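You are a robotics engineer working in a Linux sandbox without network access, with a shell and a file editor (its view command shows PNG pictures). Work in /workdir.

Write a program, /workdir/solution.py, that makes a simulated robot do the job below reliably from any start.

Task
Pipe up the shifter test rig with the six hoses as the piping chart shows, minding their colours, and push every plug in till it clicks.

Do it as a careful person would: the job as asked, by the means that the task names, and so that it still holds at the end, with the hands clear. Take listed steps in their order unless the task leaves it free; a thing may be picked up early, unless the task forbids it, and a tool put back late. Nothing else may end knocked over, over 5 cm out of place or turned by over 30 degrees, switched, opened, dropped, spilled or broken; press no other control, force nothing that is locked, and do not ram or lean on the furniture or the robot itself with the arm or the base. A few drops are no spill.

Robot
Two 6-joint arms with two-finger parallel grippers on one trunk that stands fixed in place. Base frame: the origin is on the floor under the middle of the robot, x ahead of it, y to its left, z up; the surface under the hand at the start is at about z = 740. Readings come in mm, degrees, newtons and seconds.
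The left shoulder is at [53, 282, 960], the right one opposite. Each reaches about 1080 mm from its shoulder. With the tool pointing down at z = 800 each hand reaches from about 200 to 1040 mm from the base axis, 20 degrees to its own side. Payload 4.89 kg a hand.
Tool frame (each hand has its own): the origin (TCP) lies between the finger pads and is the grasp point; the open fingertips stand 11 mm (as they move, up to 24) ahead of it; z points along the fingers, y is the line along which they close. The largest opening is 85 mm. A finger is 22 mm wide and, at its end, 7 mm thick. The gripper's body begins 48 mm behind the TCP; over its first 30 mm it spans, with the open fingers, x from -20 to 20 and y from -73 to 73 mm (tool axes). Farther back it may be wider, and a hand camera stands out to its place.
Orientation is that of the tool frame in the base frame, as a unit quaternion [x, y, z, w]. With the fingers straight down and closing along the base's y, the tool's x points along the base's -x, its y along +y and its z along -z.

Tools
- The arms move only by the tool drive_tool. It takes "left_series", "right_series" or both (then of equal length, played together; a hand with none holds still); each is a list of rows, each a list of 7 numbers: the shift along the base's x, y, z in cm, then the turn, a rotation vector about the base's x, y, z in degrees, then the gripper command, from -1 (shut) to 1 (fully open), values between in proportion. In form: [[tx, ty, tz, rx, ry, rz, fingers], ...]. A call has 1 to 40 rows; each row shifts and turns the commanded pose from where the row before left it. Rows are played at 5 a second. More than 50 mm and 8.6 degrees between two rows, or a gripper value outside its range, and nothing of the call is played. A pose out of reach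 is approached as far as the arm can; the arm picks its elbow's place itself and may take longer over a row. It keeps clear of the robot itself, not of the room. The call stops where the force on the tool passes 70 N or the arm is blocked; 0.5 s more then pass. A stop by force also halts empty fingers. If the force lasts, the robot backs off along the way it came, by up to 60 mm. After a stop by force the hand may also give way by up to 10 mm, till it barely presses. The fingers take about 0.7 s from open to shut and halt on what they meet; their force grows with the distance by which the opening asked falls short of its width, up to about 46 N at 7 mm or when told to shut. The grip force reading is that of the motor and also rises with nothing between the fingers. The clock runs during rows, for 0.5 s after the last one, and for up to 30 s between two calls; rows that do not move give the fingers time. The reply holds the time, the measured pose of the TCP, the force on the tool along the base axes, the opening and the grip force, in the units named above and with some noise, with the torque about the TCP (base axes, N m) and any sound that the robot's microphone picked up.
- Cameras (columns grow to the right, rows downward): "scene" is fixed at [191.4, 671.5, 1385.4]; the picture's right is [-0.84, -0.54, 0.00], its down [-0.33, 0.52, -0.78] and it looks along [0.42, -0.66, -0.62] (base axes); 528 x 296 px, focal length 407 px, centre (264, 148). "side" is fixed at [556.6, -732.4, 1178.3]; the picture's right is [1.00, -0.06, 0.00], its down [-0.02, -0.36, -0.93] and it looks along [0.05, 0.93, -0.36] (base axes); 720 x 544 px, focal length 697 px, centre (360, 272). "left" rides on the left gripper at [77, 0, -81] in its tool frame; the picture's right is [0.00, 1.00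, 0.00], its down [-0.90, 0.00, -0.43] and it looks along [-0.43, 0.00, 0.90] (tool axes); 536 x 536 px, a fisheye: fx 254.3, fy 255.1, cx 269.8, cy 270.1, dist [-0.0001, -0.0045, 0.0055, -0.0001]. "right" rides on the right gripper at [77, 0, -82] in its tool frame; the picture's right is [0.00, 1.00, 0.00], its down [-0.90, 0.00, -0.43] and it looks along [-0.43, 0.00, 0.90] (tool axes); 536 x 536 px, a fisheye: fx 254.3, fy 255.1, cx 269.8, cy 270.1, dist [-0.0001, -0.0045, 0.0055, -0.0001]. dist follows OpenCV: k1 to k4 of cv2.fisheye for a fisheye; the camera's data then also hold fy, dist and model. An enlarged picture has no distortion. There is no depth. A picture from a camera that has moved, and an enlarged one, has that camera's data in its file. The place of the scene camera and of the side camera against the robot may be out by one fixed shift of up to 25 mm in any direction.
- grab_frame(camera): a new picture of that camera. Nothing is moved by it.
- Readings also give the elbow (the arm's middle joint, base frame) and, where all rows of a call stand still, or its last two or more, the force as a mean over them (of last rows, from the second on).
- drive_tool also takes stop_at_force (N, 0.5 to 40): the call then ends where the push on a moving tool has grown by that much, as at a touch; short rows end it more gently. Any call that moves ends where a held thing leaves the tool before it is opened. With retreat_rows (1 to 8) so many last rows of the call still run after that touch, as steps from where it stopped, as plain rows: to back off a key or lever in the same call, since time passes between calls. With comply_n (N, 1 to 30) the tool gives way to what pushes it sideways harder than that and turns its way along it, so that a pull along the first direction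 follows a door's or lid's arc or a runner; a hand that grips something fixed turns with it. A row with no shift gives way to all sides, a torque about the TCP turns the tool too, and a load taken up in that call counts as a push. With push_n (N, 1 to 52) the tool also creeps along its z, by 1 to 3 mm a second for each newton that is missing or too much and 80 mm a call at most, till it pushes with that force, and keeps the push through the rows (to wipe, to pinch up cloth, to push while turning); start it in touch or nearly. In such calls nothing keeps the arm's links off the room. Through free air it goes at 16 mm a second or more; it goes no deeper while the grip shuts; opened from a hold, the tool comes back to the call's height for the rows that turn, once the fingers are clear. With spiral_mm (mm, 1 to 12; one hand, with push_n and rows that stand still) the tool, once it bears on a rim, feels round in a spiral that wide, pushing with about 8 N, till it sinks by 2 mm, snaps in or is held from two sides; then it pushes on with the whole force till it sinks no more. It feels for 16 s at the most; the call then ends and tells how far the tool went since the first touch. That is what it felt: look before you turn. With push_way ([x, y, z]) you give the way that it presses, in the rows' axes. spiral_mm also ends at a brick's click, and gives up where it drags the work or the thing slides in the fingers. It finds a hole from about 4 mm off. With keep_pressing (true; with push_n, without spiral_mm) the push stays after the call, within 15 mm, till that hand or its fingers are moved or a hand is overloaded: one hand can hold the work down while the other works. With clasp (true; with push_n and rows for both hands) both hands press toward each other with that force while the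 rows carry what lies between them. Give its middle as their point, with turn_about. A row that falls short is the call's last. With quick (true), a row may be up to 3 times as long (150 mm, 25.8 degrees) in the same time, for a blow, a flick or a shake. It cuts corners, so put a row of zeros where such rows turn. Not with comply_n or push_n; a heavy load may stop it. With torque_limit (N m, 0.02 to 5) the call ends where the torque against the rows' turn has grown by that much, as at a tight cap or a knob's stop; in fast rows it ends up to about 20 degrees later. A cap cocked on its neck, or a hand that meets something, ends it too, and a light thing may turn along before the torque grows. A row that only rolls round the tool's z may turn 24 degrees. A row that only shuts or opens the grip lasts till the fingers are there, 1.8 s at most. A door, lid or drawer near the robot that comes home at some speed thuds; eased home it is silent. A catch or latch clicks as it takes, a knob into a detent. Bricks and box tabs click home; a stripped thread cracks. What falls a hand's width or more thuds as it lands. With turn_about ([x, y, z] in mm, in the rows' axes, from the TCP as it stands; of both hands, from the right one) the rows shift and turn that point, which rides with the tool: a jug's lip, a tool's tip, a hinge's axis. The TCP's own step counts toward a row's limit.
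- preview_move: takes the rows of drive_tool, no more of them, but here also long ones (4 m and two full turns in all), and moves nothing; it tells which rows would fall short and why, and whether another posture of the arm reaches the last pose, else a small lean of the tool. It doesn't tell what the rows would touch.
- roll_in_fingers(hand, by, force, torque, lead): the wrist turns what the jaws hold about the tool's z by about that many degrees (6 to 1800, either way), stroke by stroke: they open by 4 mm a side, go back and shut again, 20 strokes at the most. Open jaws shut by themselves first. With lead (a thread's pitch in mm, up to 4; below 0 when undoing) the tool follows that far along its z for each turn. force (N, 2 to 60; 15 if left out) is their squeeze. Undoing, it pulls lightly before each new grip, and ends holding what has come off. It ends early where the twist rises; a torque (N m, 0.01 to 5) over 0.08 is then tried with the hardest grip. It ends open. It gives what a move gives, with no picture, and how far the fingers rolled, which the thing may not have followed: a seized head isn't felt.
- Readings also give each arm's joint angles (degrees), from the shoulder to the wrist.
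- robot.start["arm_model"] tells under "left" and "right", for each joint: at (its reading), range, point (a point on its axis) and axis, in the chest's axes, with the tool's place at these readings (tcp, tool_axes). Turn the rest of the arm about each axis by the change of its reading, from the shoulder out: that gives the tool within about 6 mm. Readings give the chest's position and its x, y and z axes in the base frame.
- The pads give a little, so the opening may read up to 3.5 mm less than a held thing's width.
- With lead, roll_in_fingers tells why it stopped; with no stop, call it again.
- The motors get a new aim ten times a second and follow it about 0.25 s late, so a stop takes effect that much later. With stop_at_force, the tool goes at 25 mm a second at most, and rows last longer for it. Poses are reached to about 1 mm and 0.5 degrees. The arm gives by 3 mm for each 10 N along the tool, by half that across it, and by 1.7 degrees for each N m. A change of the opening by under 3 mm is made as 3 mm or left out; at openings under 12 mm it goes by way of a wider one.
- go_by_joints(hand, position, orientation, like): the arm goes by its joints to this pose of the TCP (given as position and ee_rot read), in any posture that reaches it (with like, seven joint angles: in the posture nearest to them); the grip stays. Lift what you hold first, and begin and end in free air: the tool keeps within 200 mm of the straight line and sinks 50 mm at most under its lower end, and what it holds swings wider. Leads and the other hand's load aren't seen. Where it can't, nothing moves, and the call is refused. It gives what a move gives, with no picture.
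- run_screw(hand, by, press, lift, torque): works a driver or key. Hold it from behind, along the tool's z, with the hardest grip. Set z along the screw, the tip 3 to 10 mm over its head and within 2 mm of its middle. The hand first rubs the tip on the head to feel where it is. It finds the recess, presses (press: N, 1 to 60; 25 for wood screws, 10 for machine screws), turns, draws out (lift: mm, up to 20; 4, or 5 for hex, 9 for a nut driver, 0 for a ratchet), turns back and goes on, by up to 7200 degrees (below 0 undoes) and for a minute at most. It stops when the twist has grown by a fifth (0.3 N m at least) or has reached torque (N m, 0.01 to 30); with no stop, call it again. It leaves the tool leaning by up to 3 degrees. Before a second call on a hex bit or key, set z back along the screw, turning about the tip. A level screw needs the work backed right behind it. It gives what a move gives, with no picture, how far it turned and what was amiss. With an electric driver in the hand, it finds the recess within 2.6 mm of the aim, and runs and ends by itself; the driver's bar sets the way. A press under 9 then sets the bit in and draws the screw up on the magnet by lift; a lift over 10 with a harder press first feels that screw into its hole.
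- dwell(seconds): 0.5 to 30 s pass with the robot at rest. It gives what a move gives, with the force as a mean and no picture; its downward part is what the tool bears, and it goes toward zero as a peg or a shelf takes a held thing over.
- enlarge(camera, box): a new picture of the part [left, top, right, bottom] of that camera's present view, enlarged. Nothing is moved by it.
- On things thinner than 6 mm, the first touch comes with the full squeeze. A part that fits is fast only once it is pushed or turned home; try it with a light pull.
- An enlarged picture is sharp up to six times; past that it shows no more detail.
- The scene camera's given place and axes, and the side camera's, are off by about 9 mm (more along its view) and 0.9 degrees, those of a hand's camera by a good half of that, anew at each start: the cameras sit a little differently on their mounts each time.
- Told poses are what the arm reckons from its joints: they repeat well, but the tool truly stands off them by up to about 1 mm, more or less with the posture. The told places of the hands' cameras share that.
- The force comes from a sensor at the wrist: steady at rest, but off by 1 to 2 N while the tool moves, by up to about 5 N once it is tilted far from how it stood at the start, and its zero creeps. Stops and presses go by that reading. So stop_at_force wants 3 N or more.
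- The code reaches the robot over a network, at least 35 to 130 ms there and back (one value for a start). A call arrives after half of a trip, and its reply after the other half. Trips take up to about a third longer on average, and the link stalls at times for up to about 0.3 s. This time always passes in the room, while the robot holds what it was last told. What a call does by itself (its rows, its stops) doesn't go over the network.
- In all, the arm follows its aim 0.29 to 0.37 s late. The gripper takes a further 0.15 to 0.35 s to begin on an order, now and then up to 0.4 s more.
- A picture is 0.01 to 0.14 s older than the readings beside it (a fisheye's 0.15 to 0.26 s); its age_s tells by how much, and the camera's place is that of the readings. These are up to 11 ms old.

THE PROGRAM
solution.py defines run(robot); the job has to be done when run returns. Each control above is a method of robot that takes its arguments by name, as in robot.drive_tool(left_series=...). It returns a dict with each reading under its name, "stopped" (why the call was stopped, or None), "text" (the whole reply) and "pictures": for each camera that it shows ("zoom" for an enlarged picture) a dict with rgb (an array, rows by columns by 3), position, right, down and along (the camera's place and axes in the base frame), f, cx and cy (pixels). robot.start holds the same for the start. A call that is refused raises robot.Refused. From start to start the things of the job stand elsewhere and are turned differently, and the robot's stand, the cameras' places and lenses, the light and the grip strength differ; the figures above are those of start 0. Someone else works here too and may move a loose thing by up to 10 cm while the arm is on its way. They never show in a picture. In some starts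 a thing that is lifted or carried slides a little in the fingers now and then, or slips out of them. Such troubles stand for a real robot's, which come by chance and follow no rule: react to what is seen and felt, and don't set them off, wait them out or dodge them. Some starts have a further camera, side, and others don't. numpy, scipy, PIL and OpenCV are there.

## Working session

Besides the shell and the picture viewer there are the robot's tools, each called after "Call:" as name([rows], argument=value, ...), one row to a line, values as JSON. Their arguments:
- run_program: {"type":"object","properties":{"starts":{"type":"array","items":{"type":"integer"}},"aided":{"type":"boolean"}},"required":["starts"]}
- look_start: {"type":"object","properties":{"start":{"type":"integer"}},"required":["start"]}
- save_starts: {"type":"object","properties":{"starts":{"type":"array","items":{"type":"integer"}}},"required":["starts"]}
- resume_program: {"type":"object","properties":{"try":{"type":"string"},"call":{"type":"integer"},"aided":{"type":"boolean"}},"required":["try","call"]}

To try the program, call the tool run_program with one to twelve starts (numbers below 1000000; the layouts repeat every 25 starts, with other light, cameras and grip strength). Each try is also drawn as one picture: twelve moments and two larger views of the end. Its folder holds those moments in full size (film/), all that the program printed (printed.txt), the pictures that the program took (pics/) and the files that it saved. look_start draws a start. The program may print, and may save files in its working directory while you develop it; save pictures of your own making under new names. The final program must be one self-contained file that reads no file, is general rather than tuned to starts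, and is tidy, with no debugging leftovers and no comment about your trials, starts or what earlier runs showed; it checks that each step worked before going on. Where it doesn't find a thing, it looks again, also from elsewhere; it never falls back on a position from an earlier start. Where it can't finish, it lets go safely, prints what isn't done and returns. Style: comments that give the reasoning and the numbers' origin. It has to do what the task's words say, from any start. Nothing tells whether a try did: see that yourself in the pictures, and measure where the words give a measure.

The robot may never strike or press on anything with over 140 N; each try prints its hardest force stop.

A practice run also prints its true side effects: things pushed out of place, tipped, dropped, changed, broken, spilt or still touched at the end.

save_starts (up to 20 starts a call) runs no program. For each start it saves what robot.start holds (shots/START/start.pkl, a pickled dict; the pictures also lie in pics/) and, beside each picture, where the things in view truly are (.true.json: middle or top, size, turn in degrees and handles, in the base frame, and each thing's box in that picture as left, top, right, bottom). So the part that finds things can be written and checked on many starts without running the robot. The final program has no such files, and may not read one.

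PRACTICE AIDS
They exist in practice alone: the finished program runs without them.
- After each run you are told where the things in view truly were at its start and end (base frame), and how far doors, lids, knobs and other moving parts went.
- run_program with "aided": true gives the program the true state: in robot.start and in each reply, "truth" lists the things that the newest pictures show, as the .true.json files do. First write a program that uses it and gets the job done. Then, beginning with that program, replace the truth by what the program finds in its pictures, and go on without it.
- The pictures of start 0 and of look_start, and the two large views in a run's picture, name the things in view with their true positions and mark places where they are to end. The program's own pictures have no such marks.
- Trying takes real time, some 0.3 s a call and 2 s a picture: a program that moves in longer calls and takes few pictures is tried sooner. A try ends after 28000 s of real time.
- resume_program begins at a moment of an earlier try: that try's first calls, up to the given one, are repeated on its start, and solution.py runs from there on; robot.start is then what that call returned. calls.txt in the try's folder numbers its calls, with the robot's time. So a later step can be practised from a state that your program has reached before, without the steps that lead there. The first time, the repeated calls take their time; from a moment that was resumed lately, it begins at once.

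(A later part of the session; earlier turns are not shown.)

View /workdir/runs/015_start0/film.png

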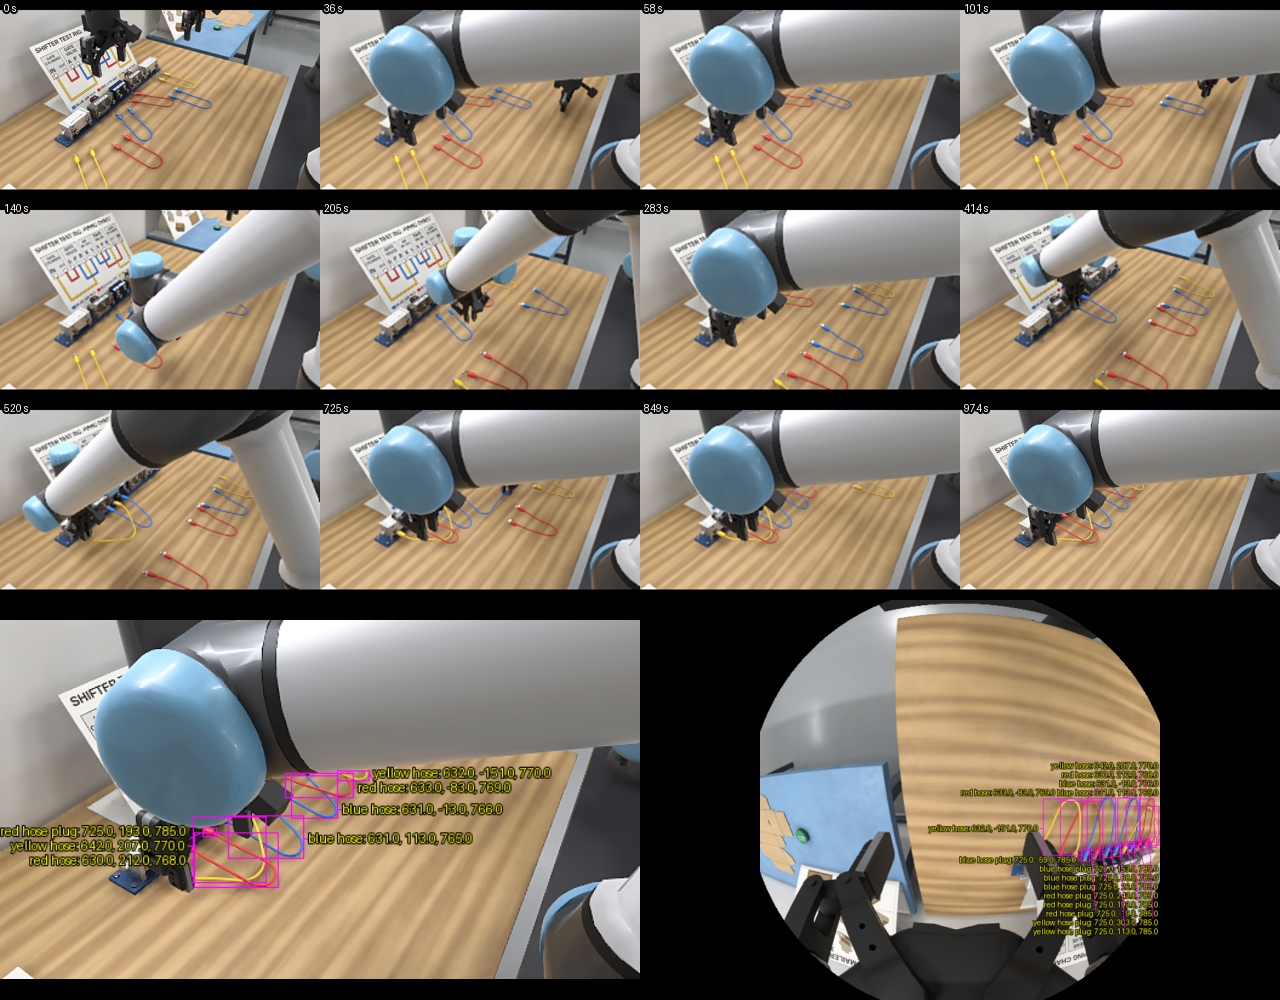

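```bash
cd /workdir; ls; wc -l src/*.py; cat mk.sh; cat src/a_base.py
```

```text
camstat.py
core.py
geo.py
mk.sh
mont.py
pics
pr.sh
runs
sh.py
shots
showlog.py
solution.py
src
start0
stats.py
t1.py
t10.py
t11.py
t12.py
t2.py
t3.py
t4.py
t5.py
t6.py
t7.py
t8.py
t9.py
v
xlib.py
  248 src/a_base.py
  151 src/b_rig.py
  273 src/c_hose.py
  274 src/d_work.py
  181 src/e_job.py
   43 src/x_collect.py
   40 src/x_dev.py
   25 src/x_exp.py
 1235 total
cd /workdir; cat src/a_base.py src/b_rig.py src/c_hose.py src/d_work.py src/e_job.py src/x_dev.py $1 > solution.py; cp solution.py core.py; python3 -c "import solution"
"""Pipe up the shifter test rig: six hoses, twelve push-in plugs.

Lengths are in mm, angles in degrees and forces in N, in the robot's base frame unless said otherwise.
"""
import cv2
import numpy as np
from scipy import ndimage
from scipy.optimize import least_squares
from scipy.spatial.transform import Rotation

UP = np.array([0.0, 0.0, 1.0])
TABLE_GUESS = 740.0            # from the robot's description; each hand then feels for the true height

# The rig, measured in enlarged pictures. A port is named by its offset from the rig's middle (to the left is +).
PORTS = {"gate cylinder IN": 256, "gate cylinder OUT": 196, "gate valve A": 146, "gate valve P": 106,
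         "gate valve B": 66, "air block X": 21, "air block Y": -21, "gear valve A": -66, "gear valve P": -106,
         "gear valve B": -146, "gear cylinder OUT": -196, "gear cylinder IN": -256}
# The piping chart as (colour, inner port, outer port). Working outward leaves each hose free table to lie on.
CHART = [("blue", "air block X", "gate valve P"), ("yellow", "gate valve B", "gate cylinder IN"),
         ("red", "gate valve A", "gate cylinder OUT"), ("blue", "air block Y", "gear valve P"),
         ("red", "gear valve A", "gear cylinder OUT"), ("yellow", "gear valve B", "gear cylinder IN")]
PORT_HEIGHT = 44.0             # of the bores' axes over the table
BORE_RADIUS = 3.5
PLATE_FRONT = 11.0             # the base plate begins this far behind the ports' faces

# A plug, along its axis from the end where the hose enters: a coloured taper and barrel, a hex nut, a nipple.
TAPER, BARREL_END, NUT_END, PLUG_LENGTH = 6.0, 25.5, 33.0, 45.0
REAR_RADIUS, BARREL_RADIUS = 3.8, 7.25
SEAT_DEPTH = PLUG_LENGTH - NUT_END     # the whole nipple goes into the port
PLUG_REST, PLUG_TILT = 7.0, 1.0        # height and rise of the axis of a plug that lies on the table
HOSE_RADIUS, HOSE_LENGTH = 2.25, 306.0

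# The gripper, from the robot's description.
PAD_WIDTH, FINGER_THICKNESS, FINGER_REACH, FULL_GAP = 22.0, 7.0, 24.0, 85.0
TOOL_DOWN = Rotation.from_matrix([[-1, 0, 0], [0, 1, 0], [0, 0, -1]])


def unit(v):
    return v / np.linalg.norm(v, axis=-1, keepdims=True)


def heading(yaw, rise=0.0):
    """The unit vector that points yaw degrees left of straight ahead and rise degrees upward."""
    yaw, rise = np.radians(yaw), np.radians(rise)
    return np.array([np.cos(yaw) * np.cos(rise), np.sin(yaw) * np.cos(rise), np.sin(rise)])


def yaw_of(direction):
    return np.degrees(np.arctan2(direction[1], direction[0]))


def wrap(angle):
    return (angle + 180.0) % 360.0 - 180.0


def tool_turn(yaw=0.0, lean=0.0):
    """Fingers down and closing across the heading yaw; lean swings their tips forward along that heading."""
    return Rotation.from_euler("ZY", [yaw, -lean], degrees=True) * TOOL_DOWN


def ramp(x, low, high):
    """0 at low, 1 at high, linear between."""
    return np.clip((x - low) / (high - low), 0.0, 1.0)


class View:
    """A picture with its camera. mount is the camera's error: a turn (radians) and a shift, in its own axes."""

    def __init__(self, picture, mount=None):
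        self.picture = picture
        self.rgb = picture["rgb"]
        self.axes = np.array([picture["right"], picture["down"], picture["along"]], float)
        self.position = np.array(picture["position"], float)
        if mount is not None:
            self.position = self.position + mount[3:] @ self.axes
            self.axes = Rotation.from_rotvec(mount[:3]).as_matrix().T @ self.axes
        self.focal = np.array([picture["f"], picture.get("fy", picture["f"])], float)
        self.centre = np.array([picture["cx"], picture["cy"]], float)
        self.fisheye = picture.get("model") == "fisheye"

    def _stretch(self, angle):
        return np.polyval(np.r_[self.picture["dist"][::-1], 1.0], angle * angle)

    def project(self, points):
        local = (np.asarray(points, float) - self.position) @ self.axes.T
        if self.fisheye:
            radius = np.hypot(local[..., 0], local[..., 1]) + 1e-9
            angle = np.arctan2(radius, local[..., 2])
            scale = angle * self._stretch(angle) / radius
        else:
            scale = 1.0 / np.maximum(local[..., 2], 1e-3)
        return local[..., :2] * scale[..., None] * self.focal + self.centre

    def rays(self, pixels):
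        flat = (np.asarray(pixels, float) - self.centre) / self.focal
        depth = np.ones(flat.shape[:-1])
        if self.fisheye:
            radius = np.linalg.norm(flat, axis=-1) + 1e-9
            angle = radius / self._stretch(radius / self._stretch(radius))
            flat, depth = flat * (np.sin(angle) / radius)[..., None], np.cos(angle)
        return unit(np.concatenate([flat, depth[..., None]], axis=-1)) @ self.axes

    def on_plane(self, pixels, point, normal=UP):
        rays = self.rays(pixels)
        return self.position + rays * (((point - self.position) @ normal) / (rays @ normal))[..., None]

    def shows(self, points, margin=0.0):
        pixels = self.project(points)
        inside = np.all((pixels >= margin) & (pixels <= np.array(self.rgb.shape[1::-1]) - 1 - margin), axis=-1)
        if self.fisheye:       # its corners are black beyond about 290 px
            inside &= np.linalg.norm(pixels - self.centre, axis=-1) < 280 - margin
        return inside

    def sample(self, image, points):
        """The values of an image of this view at points in the room, 0 outside it."""
        return sample(image, self.project(points))


def sample(image, pixels):
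    """Bilinear samples of an image at an array of (column, row) positions of any shape, 0 outside it."""
    flat = np.asarray(pixels, np.float32).reshape(-1, 2)
    count = len(flat)
    flat = np.concatenate([flat, np.zeros((-count % 1024, 2), np.float32)]).reshape(-1, 1024, 2)
    values = cv2.remap(image, flat, None, cv2.INTER_LINEAR, borderMode=cv2.BORDER_CONSTANT)
    return values.reshape(-1, *image.shape[2:])[:count].reshape(*np.shape(pixels)[:-1], *image.shape[2:])


def grid(origin, first, second, a, b):
    """Points origin + a * first + b * second; a runs along the columns, b along the rows."""
    return origin + np.asarray(a)[None, :, None] * first + np.asarray(b)[:, None, None] * second


def log_colours(rgb):
    """Brightness, red against green and blue against green, as logarithms: light and colour cast only add to them."""
    red, green, blue = np.moveaxis(np.log(cv2.GaussianBlur(rgb.astype(np.float32), (0, 0), 0.7) + 6.0), -1, 0)
    return np.stack([(red + green) / 2, red - green, blue - green], axis=-1)


def table_colour(colours):
    """The log colour of the wood: the commonest one among the pixels that are neither black nor grey or blue."""
    pixels = colours[::3, ::3].reshape(-1, 3)
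    pixels = pixels[(pixels[:, 0] > np.log(50)) & (pixels[:, 2] - pixels[:, 1] < -0.12)]
    if len(pixels) < 50:
        return np.array([np.log(170), 0.22, -0.42], np.float32)
    middle = np.median(pixels, axis=0)
    for _ in range(3):
        near = np.linalg.norm(pixels[:, 1:] - middle[1:], axis=1)
        middle = np.median(pixels[near <= max(0.15, np.percentile(near, 10))], axis=0)
    return middle


class Hand:
    """One arm with its gripper and camera. It keeps the commanded pose, since rows are steps from that."""

    def __init__(self, robot, side):
        self.robot, self.side = robot, side
        self.sign = 1 if side == "left" else -1
        self.mount = np.zeros(6)
        self.table = TABLE_GUESS
        self.wood = table_colour(log_colours(robot.start["pictures"][side]["rgb"]))
        self.rig = None
        self.opening = FULL_GAP
        self.heard = ""
        self._read(robot.start)
        self.aim, self.aim_turn = self.position, self.turn
        self._note_camera(robot.start["pictures"][side])

    def _read(self, reply):
        self.position = np.array(reply[self.side + "_position"], float)
        self.turn = Rotation.from_quat(reply[self.side + "_ee_rot"])
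        self.force = np.array(reply.get(self.side + "_mean force", reply[self.side + "_contact_force"]), float)
        self.gap = reply[self.side + "_finger_gap"]
        self.stopped = reply["stopped"]
        self.heard = str(reply.get("heard", ""))
        self.text = reply["text"]; tick(reply["clock"])  #DEV

    def _note_camera(self, picture):
        """Keep the fisheye's data and its told place in the tool's frame, to foresee what it will show."""
        view = View(picture)
        self.lens = picture
        self.camera_offset = self.turn.inv().apply(view.position - self.position)
        self.camera_axes = self.turn.inv().apply(view.axes)

    def view_from(self, position, turn):
        right, down, along = turn.apply(self.camera_axes)
        place = position + turn.apply(self.camera_offset)
        return View(dict(self.lens, position=place, right=right, down=down, along=along), self.mount)

    def drive(self, rows, **options):
        """Play rows of (shift in mm, turn in degrees) at the present opening."""
        fingers = 2.0 * self.opening / FULL_GAP - 1.0
        for first in range(0, len(rows), 40):
            part = rows[first:first + 40]
            series = [[*map(float, np.divide(shift, 10.0)), *map(float, turn), float(fingers)] for shift, turn in part]
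            self._read(self.robot.drive_tool(**{self.side + "_series": series}, **options))
            if self.stopped or "push_n" in options:
                self.aim, self.aim_turn = self.position, self.turn
                return
            for shift, turn in part:
                self.aim = self.aim + shift
                self.aim_turn = Rotation.from_rotvec(turn, degrees=True) * self.aim_turn

    def follow(self, poses, step=40.0, rest=2, **options):
        """Go along straight lines through (position, turn) poses; rest rows let the lagging arm come to a stand."""
        rows, position, turn = [], self.aim, self.aim_turn
        for next_position, next_turn in poses:
            next_turn = turn if next_turn is None else next_turn
            shift, swing = np.asarray(next_position, float) - position, (next_turn * turn.inv()).as_rotvec(degrees=True)
            count = int(np.ceil(max(np.linalg.norm(shift) / step, np.linalg.norm(swing) / 8.0, 1e-3)))
            rows += [(shift / count, swing / count)] * count
            position, turn = position + shift, next_turn
        self.drive(rows + [(np.zeros(3), np.zeros(3))] * rest, **options)

    def go(self, position, turn=None, **options):
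        self.follow([(position, turn)], **options)

    def shift(self, offset, **options):
        self.go(self.aim + offset, **options)

    def wait(self, rows, **options):
        self.drive([(np.zeros(3), np.zeros(3))] * rows, **options)

    def place(self, position, turn, via=()):
        """Go to a pose in free air, and take out what is left over from lag or from an earlier stop."""
        self.follow([*via, (position, turn)], rest=4)
        for _ in range(2):
            if self.stopped or (np.linalg.norm(self.position - position) < 0.4 and (self.turn * turn.inv()).magnitude() < 0.005):
                break
            self.aim, self.aim_turn = self.position, self.turn
            self.go(position, turn, rest=3)

    def set_opening(self, opening):
        self.opening = opening
        self.wait(2)

    def look(self):
        return View(self.robot.grab_frame(camera=self.side)["pictures"][self.side], self.mount)

    def look_at(self, points, margin=8.0):
        """An enlarged picture that just holds these points; boxes under 90 px (six times) would show no more."""
        pixels = self.view_from(self.position, self.turn).project(np.reshape(points, (-1, 3)))
        low, high = pixels.min(axis=0), pixels.max(axis=0)
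        size = self.lens["rgb"].shape[0]
        half = np.clip((high - low).max() / 2 + margin, 45.0, 190.0)
        middle = np.clip((low + high) / 2, half, size - half)
        box = [int(round(v)) for v in (*(middle - half), *(middle + half))]
        return View(self.robot.enlarge(camera=self.side, box=box)["pictures"]["zoom"], self.mount)
```

```bash
cd /workdir; cat src/b_rig.py
```

```text
class Rig:
    """The rig's place: the middle of the row of port faces, and the heading along which plugs go in."""

    def __init__(self, middle, yaw):
        self.middle, self.yaw = np.array(middle, float), yaw
        self.inward, self.left = heading(yaw), heading(yaw + 90)

    def port(self, offset):
        return self.middle + offset * self.left

    def spot(self, distance, offset, height=0.0):
        """The point that far in front of the ports' faces, to the left and over the table."""
        return self.port(offset) - distance * self.inward + (height - PORT_HEIGHT) * UP

    def local(self, points):
        """(distance in front of the ports' faces, offset to the left) of points in the room."""
        relative = np.asarray(points) - self.middle
        return -relative @ self.inward, relative @ self.left

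    def seated_plug(self, offset, colour):
        return Plug(colour, self.port(offset) - NUT_END * self.inward, self.yaw)

    def clears(self, position, turn, opening, seated):
        """Whether the gripper in this pose keeps off the rig and the plugs that are in its ports."""
        # (height over the fingertips, half width beyond the gap, half thickness), measured in side views
        outline = [(0, 7, 11), (20, 12, 11), (37, 16, 11), (45, 30, 20), (60, 40, 20), (88, 62, 20)]
        points = [(x * thickness, y * (opening / 2 + width), FINGER_REACH - height)
                  for height, width, thickness in outline for x in (-1, 0, 1) for y in np.linspace(-1, 1, 9)]
        points = position + turn.apply(points)
        distance, offset = self.local(points)
        height = points[:, 2] - self.middle[2] + PORT_HEIGHT
        hit = (abs(offset) < 305) & (((distance < 3) & (height < 56)) | ((distance < -12) & (height < 95)))
        for port in seated:
            hit |= (abs(offset - port) < BARREL_RADIUS + 3) & (distance < NUT_END + 2) & (height < 54)
        return not hit.any()


def find_rig(views, table):
    """The rig's rough place and a score from 0 to 1, by how well a sparse colour model of it fits the views."""
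    def patch(depths, offsets, heights):
        offsets = np.concatenate([offsets, np.negative(offsets)])
        return np.array([(d, o, h) for d in depths for o in offsets for h in heights], float)

    # (kind of surface, points as depth, offset and height over the table)
    model = [(0, patch([-4], np.arange(20, 300, 40), [0])),                # wood in front of the plate
             (0, patch([20, 40], [314], [0])),                             # and beyond its ends
             (1, patch([15], np.arange(30, 300, 32), [6])),                # the dark blue plate
             (1, patch([17], [0, 30], [25, 35])),                          # the air block
             (2, patch([28, 55], [186, 226, 266], [68])),                  # the cylinders' white tops
             (3, patch([17], [56, 86, 126, 156], [36, 50]))]               # the valves' dark faces
    kinds = []
    for view in views:
        colours = log_colours(view.rgb)
        light, red, blue = np.moveaxis(colours - table_colour(colours), -1, 0)
        cool = blue - red
        surfaces = [ramp(abs(cool), 0.3, 0.15) * ramp(light, -0.9, -0.6), ramp(cool, 0.7, 1.1) * ramp(light, -0.3, -0.6),
                    ramp(cool, 0.2, 0.4) * ramp(light, -0.15, 0.05), ramp(light, -0.3, -0.55) * ramp(cool, 1.1, 0.8)]
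        kinds.append([cv2.GaussianBlur(s.astype(np.float32), (0, 0), 1.0) for s in surfaces])

    def best_of(xs, ys, yaws):
        places = grid(table * UP, heading(0), heading(90), xs, ys).reshape(-1, 1, 3)
        results = []
        for yaw in yaws:
            frame = np.array([heading(yaw), heading(yaw + 90), UP])
            score = sum(np.mean([view.sample(maps[kind], places + points @ frame) for view, maps in zip(views, kinds)],
                                axis=(0, 2)) for kind, points in model) / len(model)
            results.append((score.max(), *places[score.argmax(), 0, :2], yaw))
        return max(results)

    score, x, y, yaw = best_of(np.arange(600, 1000, 8.0), np.arange(-240, 280, 12.0), np.arange(-21, 22, 3.0))
    score, x, y, yaw = best_of(x + np.arange(-12, 13, 2.0), y + np.arange(-18, 19, 3.0), yaw + np.arange(-3, 3.1, 0.5))
    return Rig([x, y, table + PORT_HEIGHT], yaw), score


def bore_spots(view, rig, low, high, reach):
    """Rows of (offset, height over the row of ports, contrast) of what looks like a dark bore in a bright ring.

    The picture is rectified onto the plane of the ports' faces, from offset low to high and reach beyond. The
    ring has to be bright in every quarter, which the black sleeve under a port's rim is not.
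    """
    step = 0.25
    across, upward = np.meshgrid(*[np.arange(-6.0, 6.01, step)] * 2)
    radius, quarter = np.hypot(across, upward), np.floor(np.arctan2(upward, across) / (np.pi / 2) + 0.5) % 4
    offsets, heights = np.arange(low - reach - 7, high + reach + 7, step), np.arange(-reach - 7, reach + 7, step)
    face = view.sample(view.rgb, grid(rig.middle, rig.left, UP, offsets, heights)).max(axis=-1)
    face = np.log(face.astype(np.float32) + 15.0)

    def mean_over(area):
        return cv2.filter2D(face, -1, (area / area.sum()).astype(np.float32))

    ring = (radius > BORE_RADIUS + 0.2) & (radius < 5.6)
    quarters = np.array([mean_over(ring & (quarter == k)) for k in range(4)])
    bore = mean_over(radius < BORE_RADIUS - 0.1)
    contrast, weakest = quarters.mean(axis=0) - bore, quarters.min(axis=0) - bore
    rows, columns = np.nonzero((contrast == ndimage.maximum_filter(contrast, 13)) & (weakest > 0.08) & (contrast > 0.25))
    return np.column_stack([offsets[columns], heights[rows], (contrast + weakest)[rows, columns] / 2])


def find_bores(view, rig, reach):
    """[(port's offset, pixel)] of the bores in a view, each within reach of its expected place.

    Two spots taken for two ports fix a shift, scale and slope; the pairing that puts most ports on spots wins.
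    """
    offsets = np.array([o for o in PORTS.values() if view.shows(rig.port(o), -20.0)
                        and unit(rig.port(o) - view.position) @ rig.inward > 0.35], float)
    if len(offsets) < 3:
        return []
    spots = bore_spots(view, rig, offsets.min(), offsets.max(), reach)
    spots = spots[np.argsort(-spots[:, 2])[:40]]
    places = spots[:, 0] + 1j * spots[:, 1]
    pairs = [(o, p) for o in offsets for p in places if abs(p - o) < reach]
    best, found = 0.0, []
    for first, first_place in pairs:
        for second, second_place in pairs:
            factor = (second_place - first_place) / (second - first) if second > first + 60 else 0.0
            if abs(factor - 1) > 0.12:
                continue
            miss = abs((first_place + (offsets - first) * factor)[:, None] - places)
            nearest, hit = miss.argmin(axis=1), miss.min(axis=1) < 2.0
            score = np.minimum(spots[nearest[hit], 2], 0.7).sum()
            if hit.sum() >= 3 and score > best:
                best, found = score, list(zip(offsets[hit], spots[nearest[hit]]))
    return [(offset, view.project(rig.port(spot[0]) + spot[1] * UP)) for offset, spot in found]


def fit_rig_and_mount(sightings, rig, mount):
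    """Adjust the rig's place and the camera's mount to [(picture, [(offset, pixel)])]; the ports' height is known.

    Returns both and the median miss in mm.
    """
    def unpack(values):
        return Rig([values[0], values[1], rig.middle[2]], values[2]), values[3:]

    def misses(values):
        new_rig, new_mount = unpack(values)
        parts = []
        for picture, bores in sightings:
            view = View(picture, new_mount)
            points = np.array([new_rig.port(offset) for offset, _ in bores])
            to_mm = np.linalg.norm(points - view.position, axis=1)[:, None] / view.focal
            parts.append(((view.project(points) - [pixel for _, pixel in bores]) * to_mm).ravel())
        return np.concatenate(parts)

    def cost(values):          # the mount is good to about 0.6 degrees and 7 mm, a sighting to about 0.3 mm
        return np.r_[misses(values) / 0.3, values[3:6] / np.radians(0.6), values[6:] / 7.0]

    start = np.r_[rig.middle[:2], rig.yaw, mount]
    values = least_squares(cost, start, loss="soft_l1", x_scale=[1, 1, 0.2, 0.003, 0.003, 0.003, 1, 1, 1]).x
    return *unpack(values), np.median(np.linalg.norm(misses(values).reshape(-1, 2), axis=1))
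```

```bash
cd /workdir; cat src/c_hose.py
```

```text
COLOURS = ("red", "yellow", "blue")
MATE = {PORTS[a]: PORTS[b] for _, inner, outer in CHART for a, b in ((inner, outer), (outer, inner))}
TRACE_STEP = 4.0


def hose_strengths(rgb, wood):
    """For each pixel, how much of red, yellow and blue hose it holds: 0 is bare wood and 1 the full colour.

    Against the wood, in log (red-green, blue-green), red measures (0.86, 0.28), yellow (0, -0.87), blue (-0.88, 0.82)
    and steel (-0.17, 0.33). Near-black pixels have no usable colour.
    """
    colours = log_colours(rgb)
    red, blue = colours[..., 1] - wood[1], colours[..., 2] - wood[2]
    lit = ramp(cv2.GaussianBlur(rgb, (0, 0), 1.0).max(axis=-1).astype(np.float32), 22.0, 40.0)
    maps = [red / 0.86, (-blue - 1.3 * np.maximum(red, -0.1)) / 0.87, np.minimum(-red / 0.88, (blue - red) / 1.7)]
    return (np.maximum(np.stack(maps, axis=-1), 0.0) * lit[..., None]).astype(np.float32)


def hose_colours(strengths):
    """How surely (0 to 1) each pixel lies inside a plug's outline, which is where its colour is about half there.

    Blur and overexposure pale the colours, so the strongest patch of each in the picture is taken as its full value.
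    """
    full = np.clip(cv2.blur(strengths, (7, 7)).max(axis=(0, 1)), 0.35, 0.87)
    return ramp(strengths / full, 0.36, 0.68)


class Plug:
    """A plug: its colour, the point where the hose enters it, and the heading of its nipple."""

    def __init__(self, colour, rear, yaw, rise=0.0):
        self.colour, self.rear, self.yaw, self.rise = colour, np.array(rear, float), wrap(yaw), rise
        self.axis, self.side = heading(yaw, rise), heading(yaw + 90)
        self.frame = np.array([self.axis, self.side, np.cross(self.axis, self.side)])
        self.middle = self.point(BARREL_END / 2)

    def point(self, along):
        return self.rear + np.multiply.outer(along, self.axis)

    def values(self):
        return np.r_[self.middle, self.yaw, self.rise]

    def with_values(self, values):
        return Plug(self.colour, values[:3] - BARREL_END / 2 * heading(*values[3:]), *values[3:])

    def moved(self, old_pose, new_pose):
        """Where it is after the hand that holds it went from one (position, turn) to another."""
        swing = new_pose[1] * old_pose[1].inv()
        axis = swing.apply(self.axis)
        rear = new_pose[0] + swing.apply(self.rear - old_pose[0])
        return Plug(self.colour, rear, yaw_of(axis), np.degrees(np.arcsin(axis[2])))

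    def outline(self, view):
        """Points along the coloured part's outline, in the plug's own frame, and the outward normals in the picture."""
        turns = np.linspace(0, 2 * np.pi, 36, endpoint=False)
        rings = np.concatenate([np.column_stack([np.full(36, along), radius * np.cos(turns), radius * np.sin(turns)])
                                for along, radius in ((0, REAR_RADIUS), (TAPER, BARREL_RADIUS), (BARREL_END, BARREL_RADIUS))])
        pixels = view.project(self.rear + rings @ self.frame)
        hull = cv2.convexHull(pixels.astype(np.float32), returnPoints=False).ravel()
        points, normals = [], []
        for a, b in zip(hull, np.roll(hull, -1)):
            count = max(1, int(np.linalg.norm(rings[b] - rings[a]) / 1.2))
            normal = unit((pixels[b] - pixels[a])[::-1] * [1, -1])
            normal = normal * np.sign(normal @ (pixels[a] - pixels.mean(axis=0)))
            points += [rings[a] + (rings[b] - rings[a]) * (k + 0.5) / count for k in range(count)]
            normals += [normal] * count
        points, normals = np.array(points), np.array(normals)
        free = (points[:, 0] > 0.5) | (abs(points[:, 1]) > HOSE_RADIUS + 0.7)       # the hose hides the rest
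        return points[free], normals[free]


def fit_plug(plug, sights, spread, first_reach=6.0, keep_range=False):
    """Fit a plug's coloured outline to the colour edges in [(view, hose colour maps)].

    spread is how far (x, y, z, yaw, rise) may be expected to differ from the plug given; keep_range holds its
    distance from the camera. Returns the fitted plug and the share of its outline that lies on an edge in the worst view.
    """
    ray = unit(plug.middle - sights[0][0].position) * (20.0 if keep_range else 0.0)
    own = COLOURS.index(plug.colour)
    prior = values = plug.values()
    for reach in (first_reach, first_reach, 3.0, 2.0, 1.2, 1.0):
        steps, width = np.arange(-reach - 1, reach + 1.01, 0.125), 8
        now, matches = plug.with_values(values), []
        for view, maps in sights:
            points, normals = now.outline(view)
            scale = np.linalg.norm(view.project(now.middle + view.axes[0]) - view.project(now.middle))
            pixels = view.project(now.rear + points @ now.frame)
            profiles = sample(maps, pixels[:, None] + normals[:, None] * steps[:, None] * scale)
            mine, other = profiles[..., own], np.delete(profiles, own, axis=-1).max(axis=-1)
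            sums = np.cumsum(mine, axis=1)
            drop = (2 * sums[:, width:-width] - sums[:, :-2 * width] - sums[:, 2 * width:]) / width
            where = steps[width:-width] + 0.0625
            best = (drop * (1 - 0.3 * (where / reach) ** 2)).argmax(axis=1)
            rows = np.arange(len(best))
            # An edge against another hose may be that hose's edge, so it is left out.
            hidden = other[rows, best + width + 5] > 0.5
            good = (drop[rows, best] > 0.4) & ~hidden
            edges = pixels + normals * where[best, None] * scale
            matches.append((view, points[good], normals[good] / scale, edges[good], max((~hidden).sum(), len(best) / 2)))

        def misses(trial):
            moved = plug.with_values(trial)
            return [((view.project(moved.rear + points @ moved.frame) - edges) * normals).sum(axis=1)
                    for view, points, normals, edges, _ in matches]

        def cost(trial):       # neighbouring edge points err together, so each counts for little
            edge = np.concatenate(misses(trial)) / (0.15 * reach + 0.1)
            return np.r_[edge / np.sqrt(1 + abs(edge)), (trial - prior) / spread, (trial - prior)[:3] @ ray]

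        values = least_squares(cost, values, max_nfev=8).x
    share = min((abs(miss) < 0.6).sum() / match[4] for miss, match in zip(misses(values), matches))
    return plug.with_values(values), share


def plug_templates():
    """For headings 10 degrees apart, at 1 mm a pixel: the areas inside a plug, on its hose, on its nut and beside it."""
    x, y = np.meshgrid(np.arange(-26.0, 27), np.arange(-26.0, 27))
    for yaw in range(-180, 180, 10):
        c, s = heading(yaw)[:2]
        along, across = x * c + y * s + BARREL_END / 2, abs(y * c - x * s)
        radius = np.interp(along, [0, TAPER], [REAR_RADIUS, BARREL_RADIUS])
        areas = [(along > 1) & (along < BARREL_END - 1.5) & (across < radius - 1.2),
                 (along > -11) & (along < -2) & (across < 1.6),
                 (along > BARREL_END + 2) & (along < NUT_END + 2) & (across < 5),
                 (along > -7) & (along < BARREL_END) & (abs(across - np.where(along < -1, 3.5, radius) - 3) < 1.3)]
        yield yaw, [(area / area.sum()).astype(np.float32) for area in areas]


PLUG_TEMPLATES = list(plug_templates())


class Hose:
    """A hose as a map shows it: the plug it was followed from, the plug at its other end (or None) and its course.

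    seat is the offset of the port that holds the first plug, or None for a loose hose.
    """

    def __init__(self, table_map, first, second, path, seat=None):
        self.map, self.first, self.second, self.path, self.seat = table_map, first, second, path, seat
        self.colour = first.colour
        self.plugs = [plug for plug in (first, second) if plug]
        self.bend = path[min(len(path) - 1, int(HOSE_LENGTH / 2 / TRACE_STEP))] if second is None else path[len(path) // 2]
        self.yaw = yaw_of(np.mean([plug.middle for plug in self.plugs], axis=0) - self.bend)
        self.points = np.concatenate([path] + [plug.point(np.arange(0.0, PLUG_LENGTH + 1, 5.0)) for plug in self.plugs])

    def end_on(self, sign):
        """The plug on the left (+1) or right (-1) leg of the U, told by the way it bends, so also where its legs cross."""
        steps = np.diff(self.path, axis=0)
        bends_left = np.cross(steps[:-1], steps[1:])[:, 2].sum() > 0
        return self.first if bends_left == (sign > 0) else self.second


class TableMap:
    """One picture laid onto the level at which plugs lie, at 1 mm a pixel, with x along the columns."""

    def __init__(self, view, hand, low, high):
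        self.view, self.hand, self.level = view, hand, hand.table + PLUG_REST
        self.origin = np.array([low[0], low[1], self.level])
        self.points = grid(self.origin, heading(0), heading(90), np.arange(high[0] - low[0]), np.arange(high[1] - low[1]))
        strengths = view.sample(hose_strengths(view.rgb, hand.wood), self.points)
        distance, offset = hand.rig.local(self.points)
        strengths[distance < -PLATE_FRONT - 20] = 0                                  # the chart has all three colours,
        strengths[(distance < 3 - PLATE_FRONT) & (abs(offset) < 310), 2] = 0         # the plate is blue,
        strengths[offset > 480] = 0                                                  # and the tray holds red and brass parts
        strengths = cv2.morphologyEx(strengths, cv2.MORPH_TOPHAT, np.ones((41, 41), np.uint8))     # nothing that wide is hose
        self.colours = hose_colours(strengths)
        # Blur leaves a thin hose as little as a quarter of its colour; against its own crest it still stands out.
        soft = cv2.GaussianBlur(strengths, (0, 0), 1.2)
        self.crests = ramp(soft, 0.08, 0.2) * soft / np.maximum(cv2.dilate(soft, np.ones((7, 7), np.uint8)), 0.01)
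        self.hoses = []

    def read_hoses(self, seated):
        """Find the hoses that are loose or in one port only; seated gives the colour in each port that is done."""
        rig, found = self.hand.rig, []
        for colour in COLOURS:
            fixed = {offset: rig.seated_plug(offset, colour) for offset in seated if seated[offset] == colour}
            loose = [plug for plug in self.find_plugs(colour)
                     if all(np.linalg.norm(self.pixel(plug.middle) - self.pixel(f.middle)) > 22 for f in fixed.values())]
            starts = [(plug, offset) for offset, plug in fixed.items() if MATE[offset] not in seated and self.holds(plug.rear)]
            paired, single = [], []
            for plug, seat in starts + [(plug, None) for plug in loose]:
                if plug not in paired:
                    other, path = self.trace(plug, [p for p in loose if p is not plug and p not in paired])
                    (found if other else single).append(Hose(self, plug, other, path, seat))
                    paired += [plug, other] if other else []
            found += [hose for hose in single if hose.first not in paired]
        self.hoses = found
        return found

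    def holds(self, point):
        return bool(np.all((self.pixel(point) > 0) & (self.pixel(point) < self.colours.shape[1::-1])))

    def crowding(self, centre, yaw, opening, colour, radius, plug=None):
        """How much (0 to 1) of the ground under the fingers is covered by other things than what they are to take.

        That is a piece of hose or a plug, of this colour and radius, at centre.
        """
        across = np.arange(-opening / 2 - FINGER_THICKNESS - 1, opening / 2 + FINGER_THICKNESS + 1.1)
        ground = grid(centre, heading(yaw), heading(yaw + 90), np.arange(-PAD_WIDTH / 2 - 1, PAD_WIDTH / 2 + 1.1), across)
        colours = ramp(sample(self.crests, self.pixel(ground)), 0.6, 0.9)
        colours[abs(across) < radius + 3, :, COLOURS.index(colour)] = 0
        covered = colours.max(axis=-1)
        for other in (p for hose in self.hoses for p in hose.plugs if p is not plug):          # steel has no colour
            for along, size in ((BARREL_END + 2, 8.5), (NUT_END - 2, 8.5), (NUT_END + 4, 4.0), (PLUG_LENGTH - 3, 4.0)):
                covered[np.linalg.norm(ground - other.point(along), axis=-1) < size] = 1.0
        return float(covered.mean())

    def pixel(self, points):
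        """Where points of any height appear in the map."""
        rays = np.asarray(points, float) - self.view.position
        level = self.view.position + rays * ((self.level - self.view.position[2]) / rays[..., 2:])
        return (level - self.origin)[..., :2]

    def find_plugs(self, colour):
        """Thick patches of a colour with a hose at one end and none at the other, the clearest first."""
        own, crest = (np.ascontiguousarray(m[..., COLOURS.index(colour)]) for m in (self.colours, self.crests))
        covered = np.maximum(own, 0.75 * self.colours.max(axis=-1))                  # another hose may lie across it
        thick = cv2.blur(covered, (9, 9)) * (cv2.blur(own, (11, 11)) > 0.4)
        labels, _ = ndimage.label(ndimage.binary_dilation(thick > 0.78, iterations=4))
        found = []
        for box in ndimage.find_objects(labels):
            box = tuple(slice(max(s.start - 26, 0), s.stop + 26) for s in box)
            scores = []
            for _, (inside, hose, nut, beside) in PLUG_TEMPLATES:
                fill = cv2.filter2D(covered[box], -1, inside, borderType=cv2.BORDER_CONSTANT)
                rest = cv2.filter2D(own[box], -1, 0.3 * inside - 0.5 * nut - 0.4 * beside, borderType=cv2.BORDER_CONSTANT)
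                tail = cv2.filter2D(crest[box], -1, hose, borderType=cv2.BORDER_CONSTANT)
                scores.append(np.where(fill > 0.8, 0.4 * fill + rest + 0.3 * tail, 0.0))
            best, which = np.max(scores, axis=0), np.argmax(scores, axis=0)
            for row, column in zip(*np.nonzero((best == ndimage.maximum_filter(best, 13)) & (best > 0.55))):
                found.append((best[row, column], self.points[box][row, column], PLUG_TEMPLATES[which[row, column]][0]))
        plugs = []
        for _, middle, yaw in sorted(found, key=lambda f: -f[0]):
            if all(np.linalg.norm(middle - p.middle) > 12 for p in plugs):
                plugs.append(Plug(colour, middle - BARREL_END / 2 * heading(yaw), yaw))
        return plugs

    def trace(self, plug, others):
        """Follow a plug's hose to one of the other plugs: (that plug, the hose's points), or (None, what was followed).

        A beam of paths advances step by step. Bends cost, so a path keeps straight on where hoses cross.
        """
        ridge = np.maximum(self.crests[..., COLOURS.index(plug.colour)], 0.6 * self.crests.max(axis=-1))
        start, behind = self.pixel(plug.point(np.array([0.0, -5.0])))
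        ends = [self.pixel(p.point(np.array([0.0, 5.0]))) for p in others]
        paths = start + np.linspace(-3, 3, 7)[:, None, None] * plug.side[:2]
        angles, costs = np.full(7, np.arctan2(*(behind - start)[::-1])), np.zeros(7)
        bends, best, sure = np.radians([-24, -15, -8, -3, 0, 3, 8, 15, 24]), (20.0, None, None), paths[3]
        for count in range(1, 100):
            new_angles = (angles[:, None] + bends).ravel()
            parent = np.repeat(np.arange(len(angles)), len(bends))
            tips = paths[parent, -1] + TRACE_STEP * np.column_stack([np.cos(new_angles), np.sin(new_angles)])
            new_costs = costs[parent] + 0.9 - np.minimum(sample(ridge, tips), 0.9) + np.tile(2.0 * bends ** 2, len(angles))
            order = np.argsort(new_costs)
            cells = np.column_stack([tips / 2.0, new_angles / 0.15]).round() @ [1e6, 1e3, 1.0]
            keep = order[np.sort(np.unique(cells[order], return_index=True)[1])[:250]]
            paths = np.concatenate([paths[parent[keep]], tips[keep, None]], axis=1)
            angles, costs = new_angles[keep], new_costs[keep]
            if costs[0] > best[0]:
                break
            on_hose = sample(ridge, paths[0]) > 0.45
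            if on_hose[-1] and np.convolve(~on_hose, np.ones(4)).max() < 4 and count * TRACE_STEP < HOSE_LENGTH:
                sure = paths[0]
            for other, (rear, ahead) in zip(others, ends):
                there = (np.linalg.norm(paths[:, -1] - rear, axis=1) < 5) & (np.cos(angles - np.arctan2(*(ahead - rear)[::-1])) > 0.7)
                if there.any() and count * TRACE_STEP > 0.7 * HOSE_LENGTH:
                    cost = costs[there].min() + (abs(count * TRACE_STEP - HOSE_LENGTH) / 25) ** 2
                    if cost < best[0]:
                        best = (cost, other, paths[there][0])
        path = sure if best[1] is None else best[2]
        return best[1], self.origin + np.column_stack([path, np.zeros(len(path))])
```

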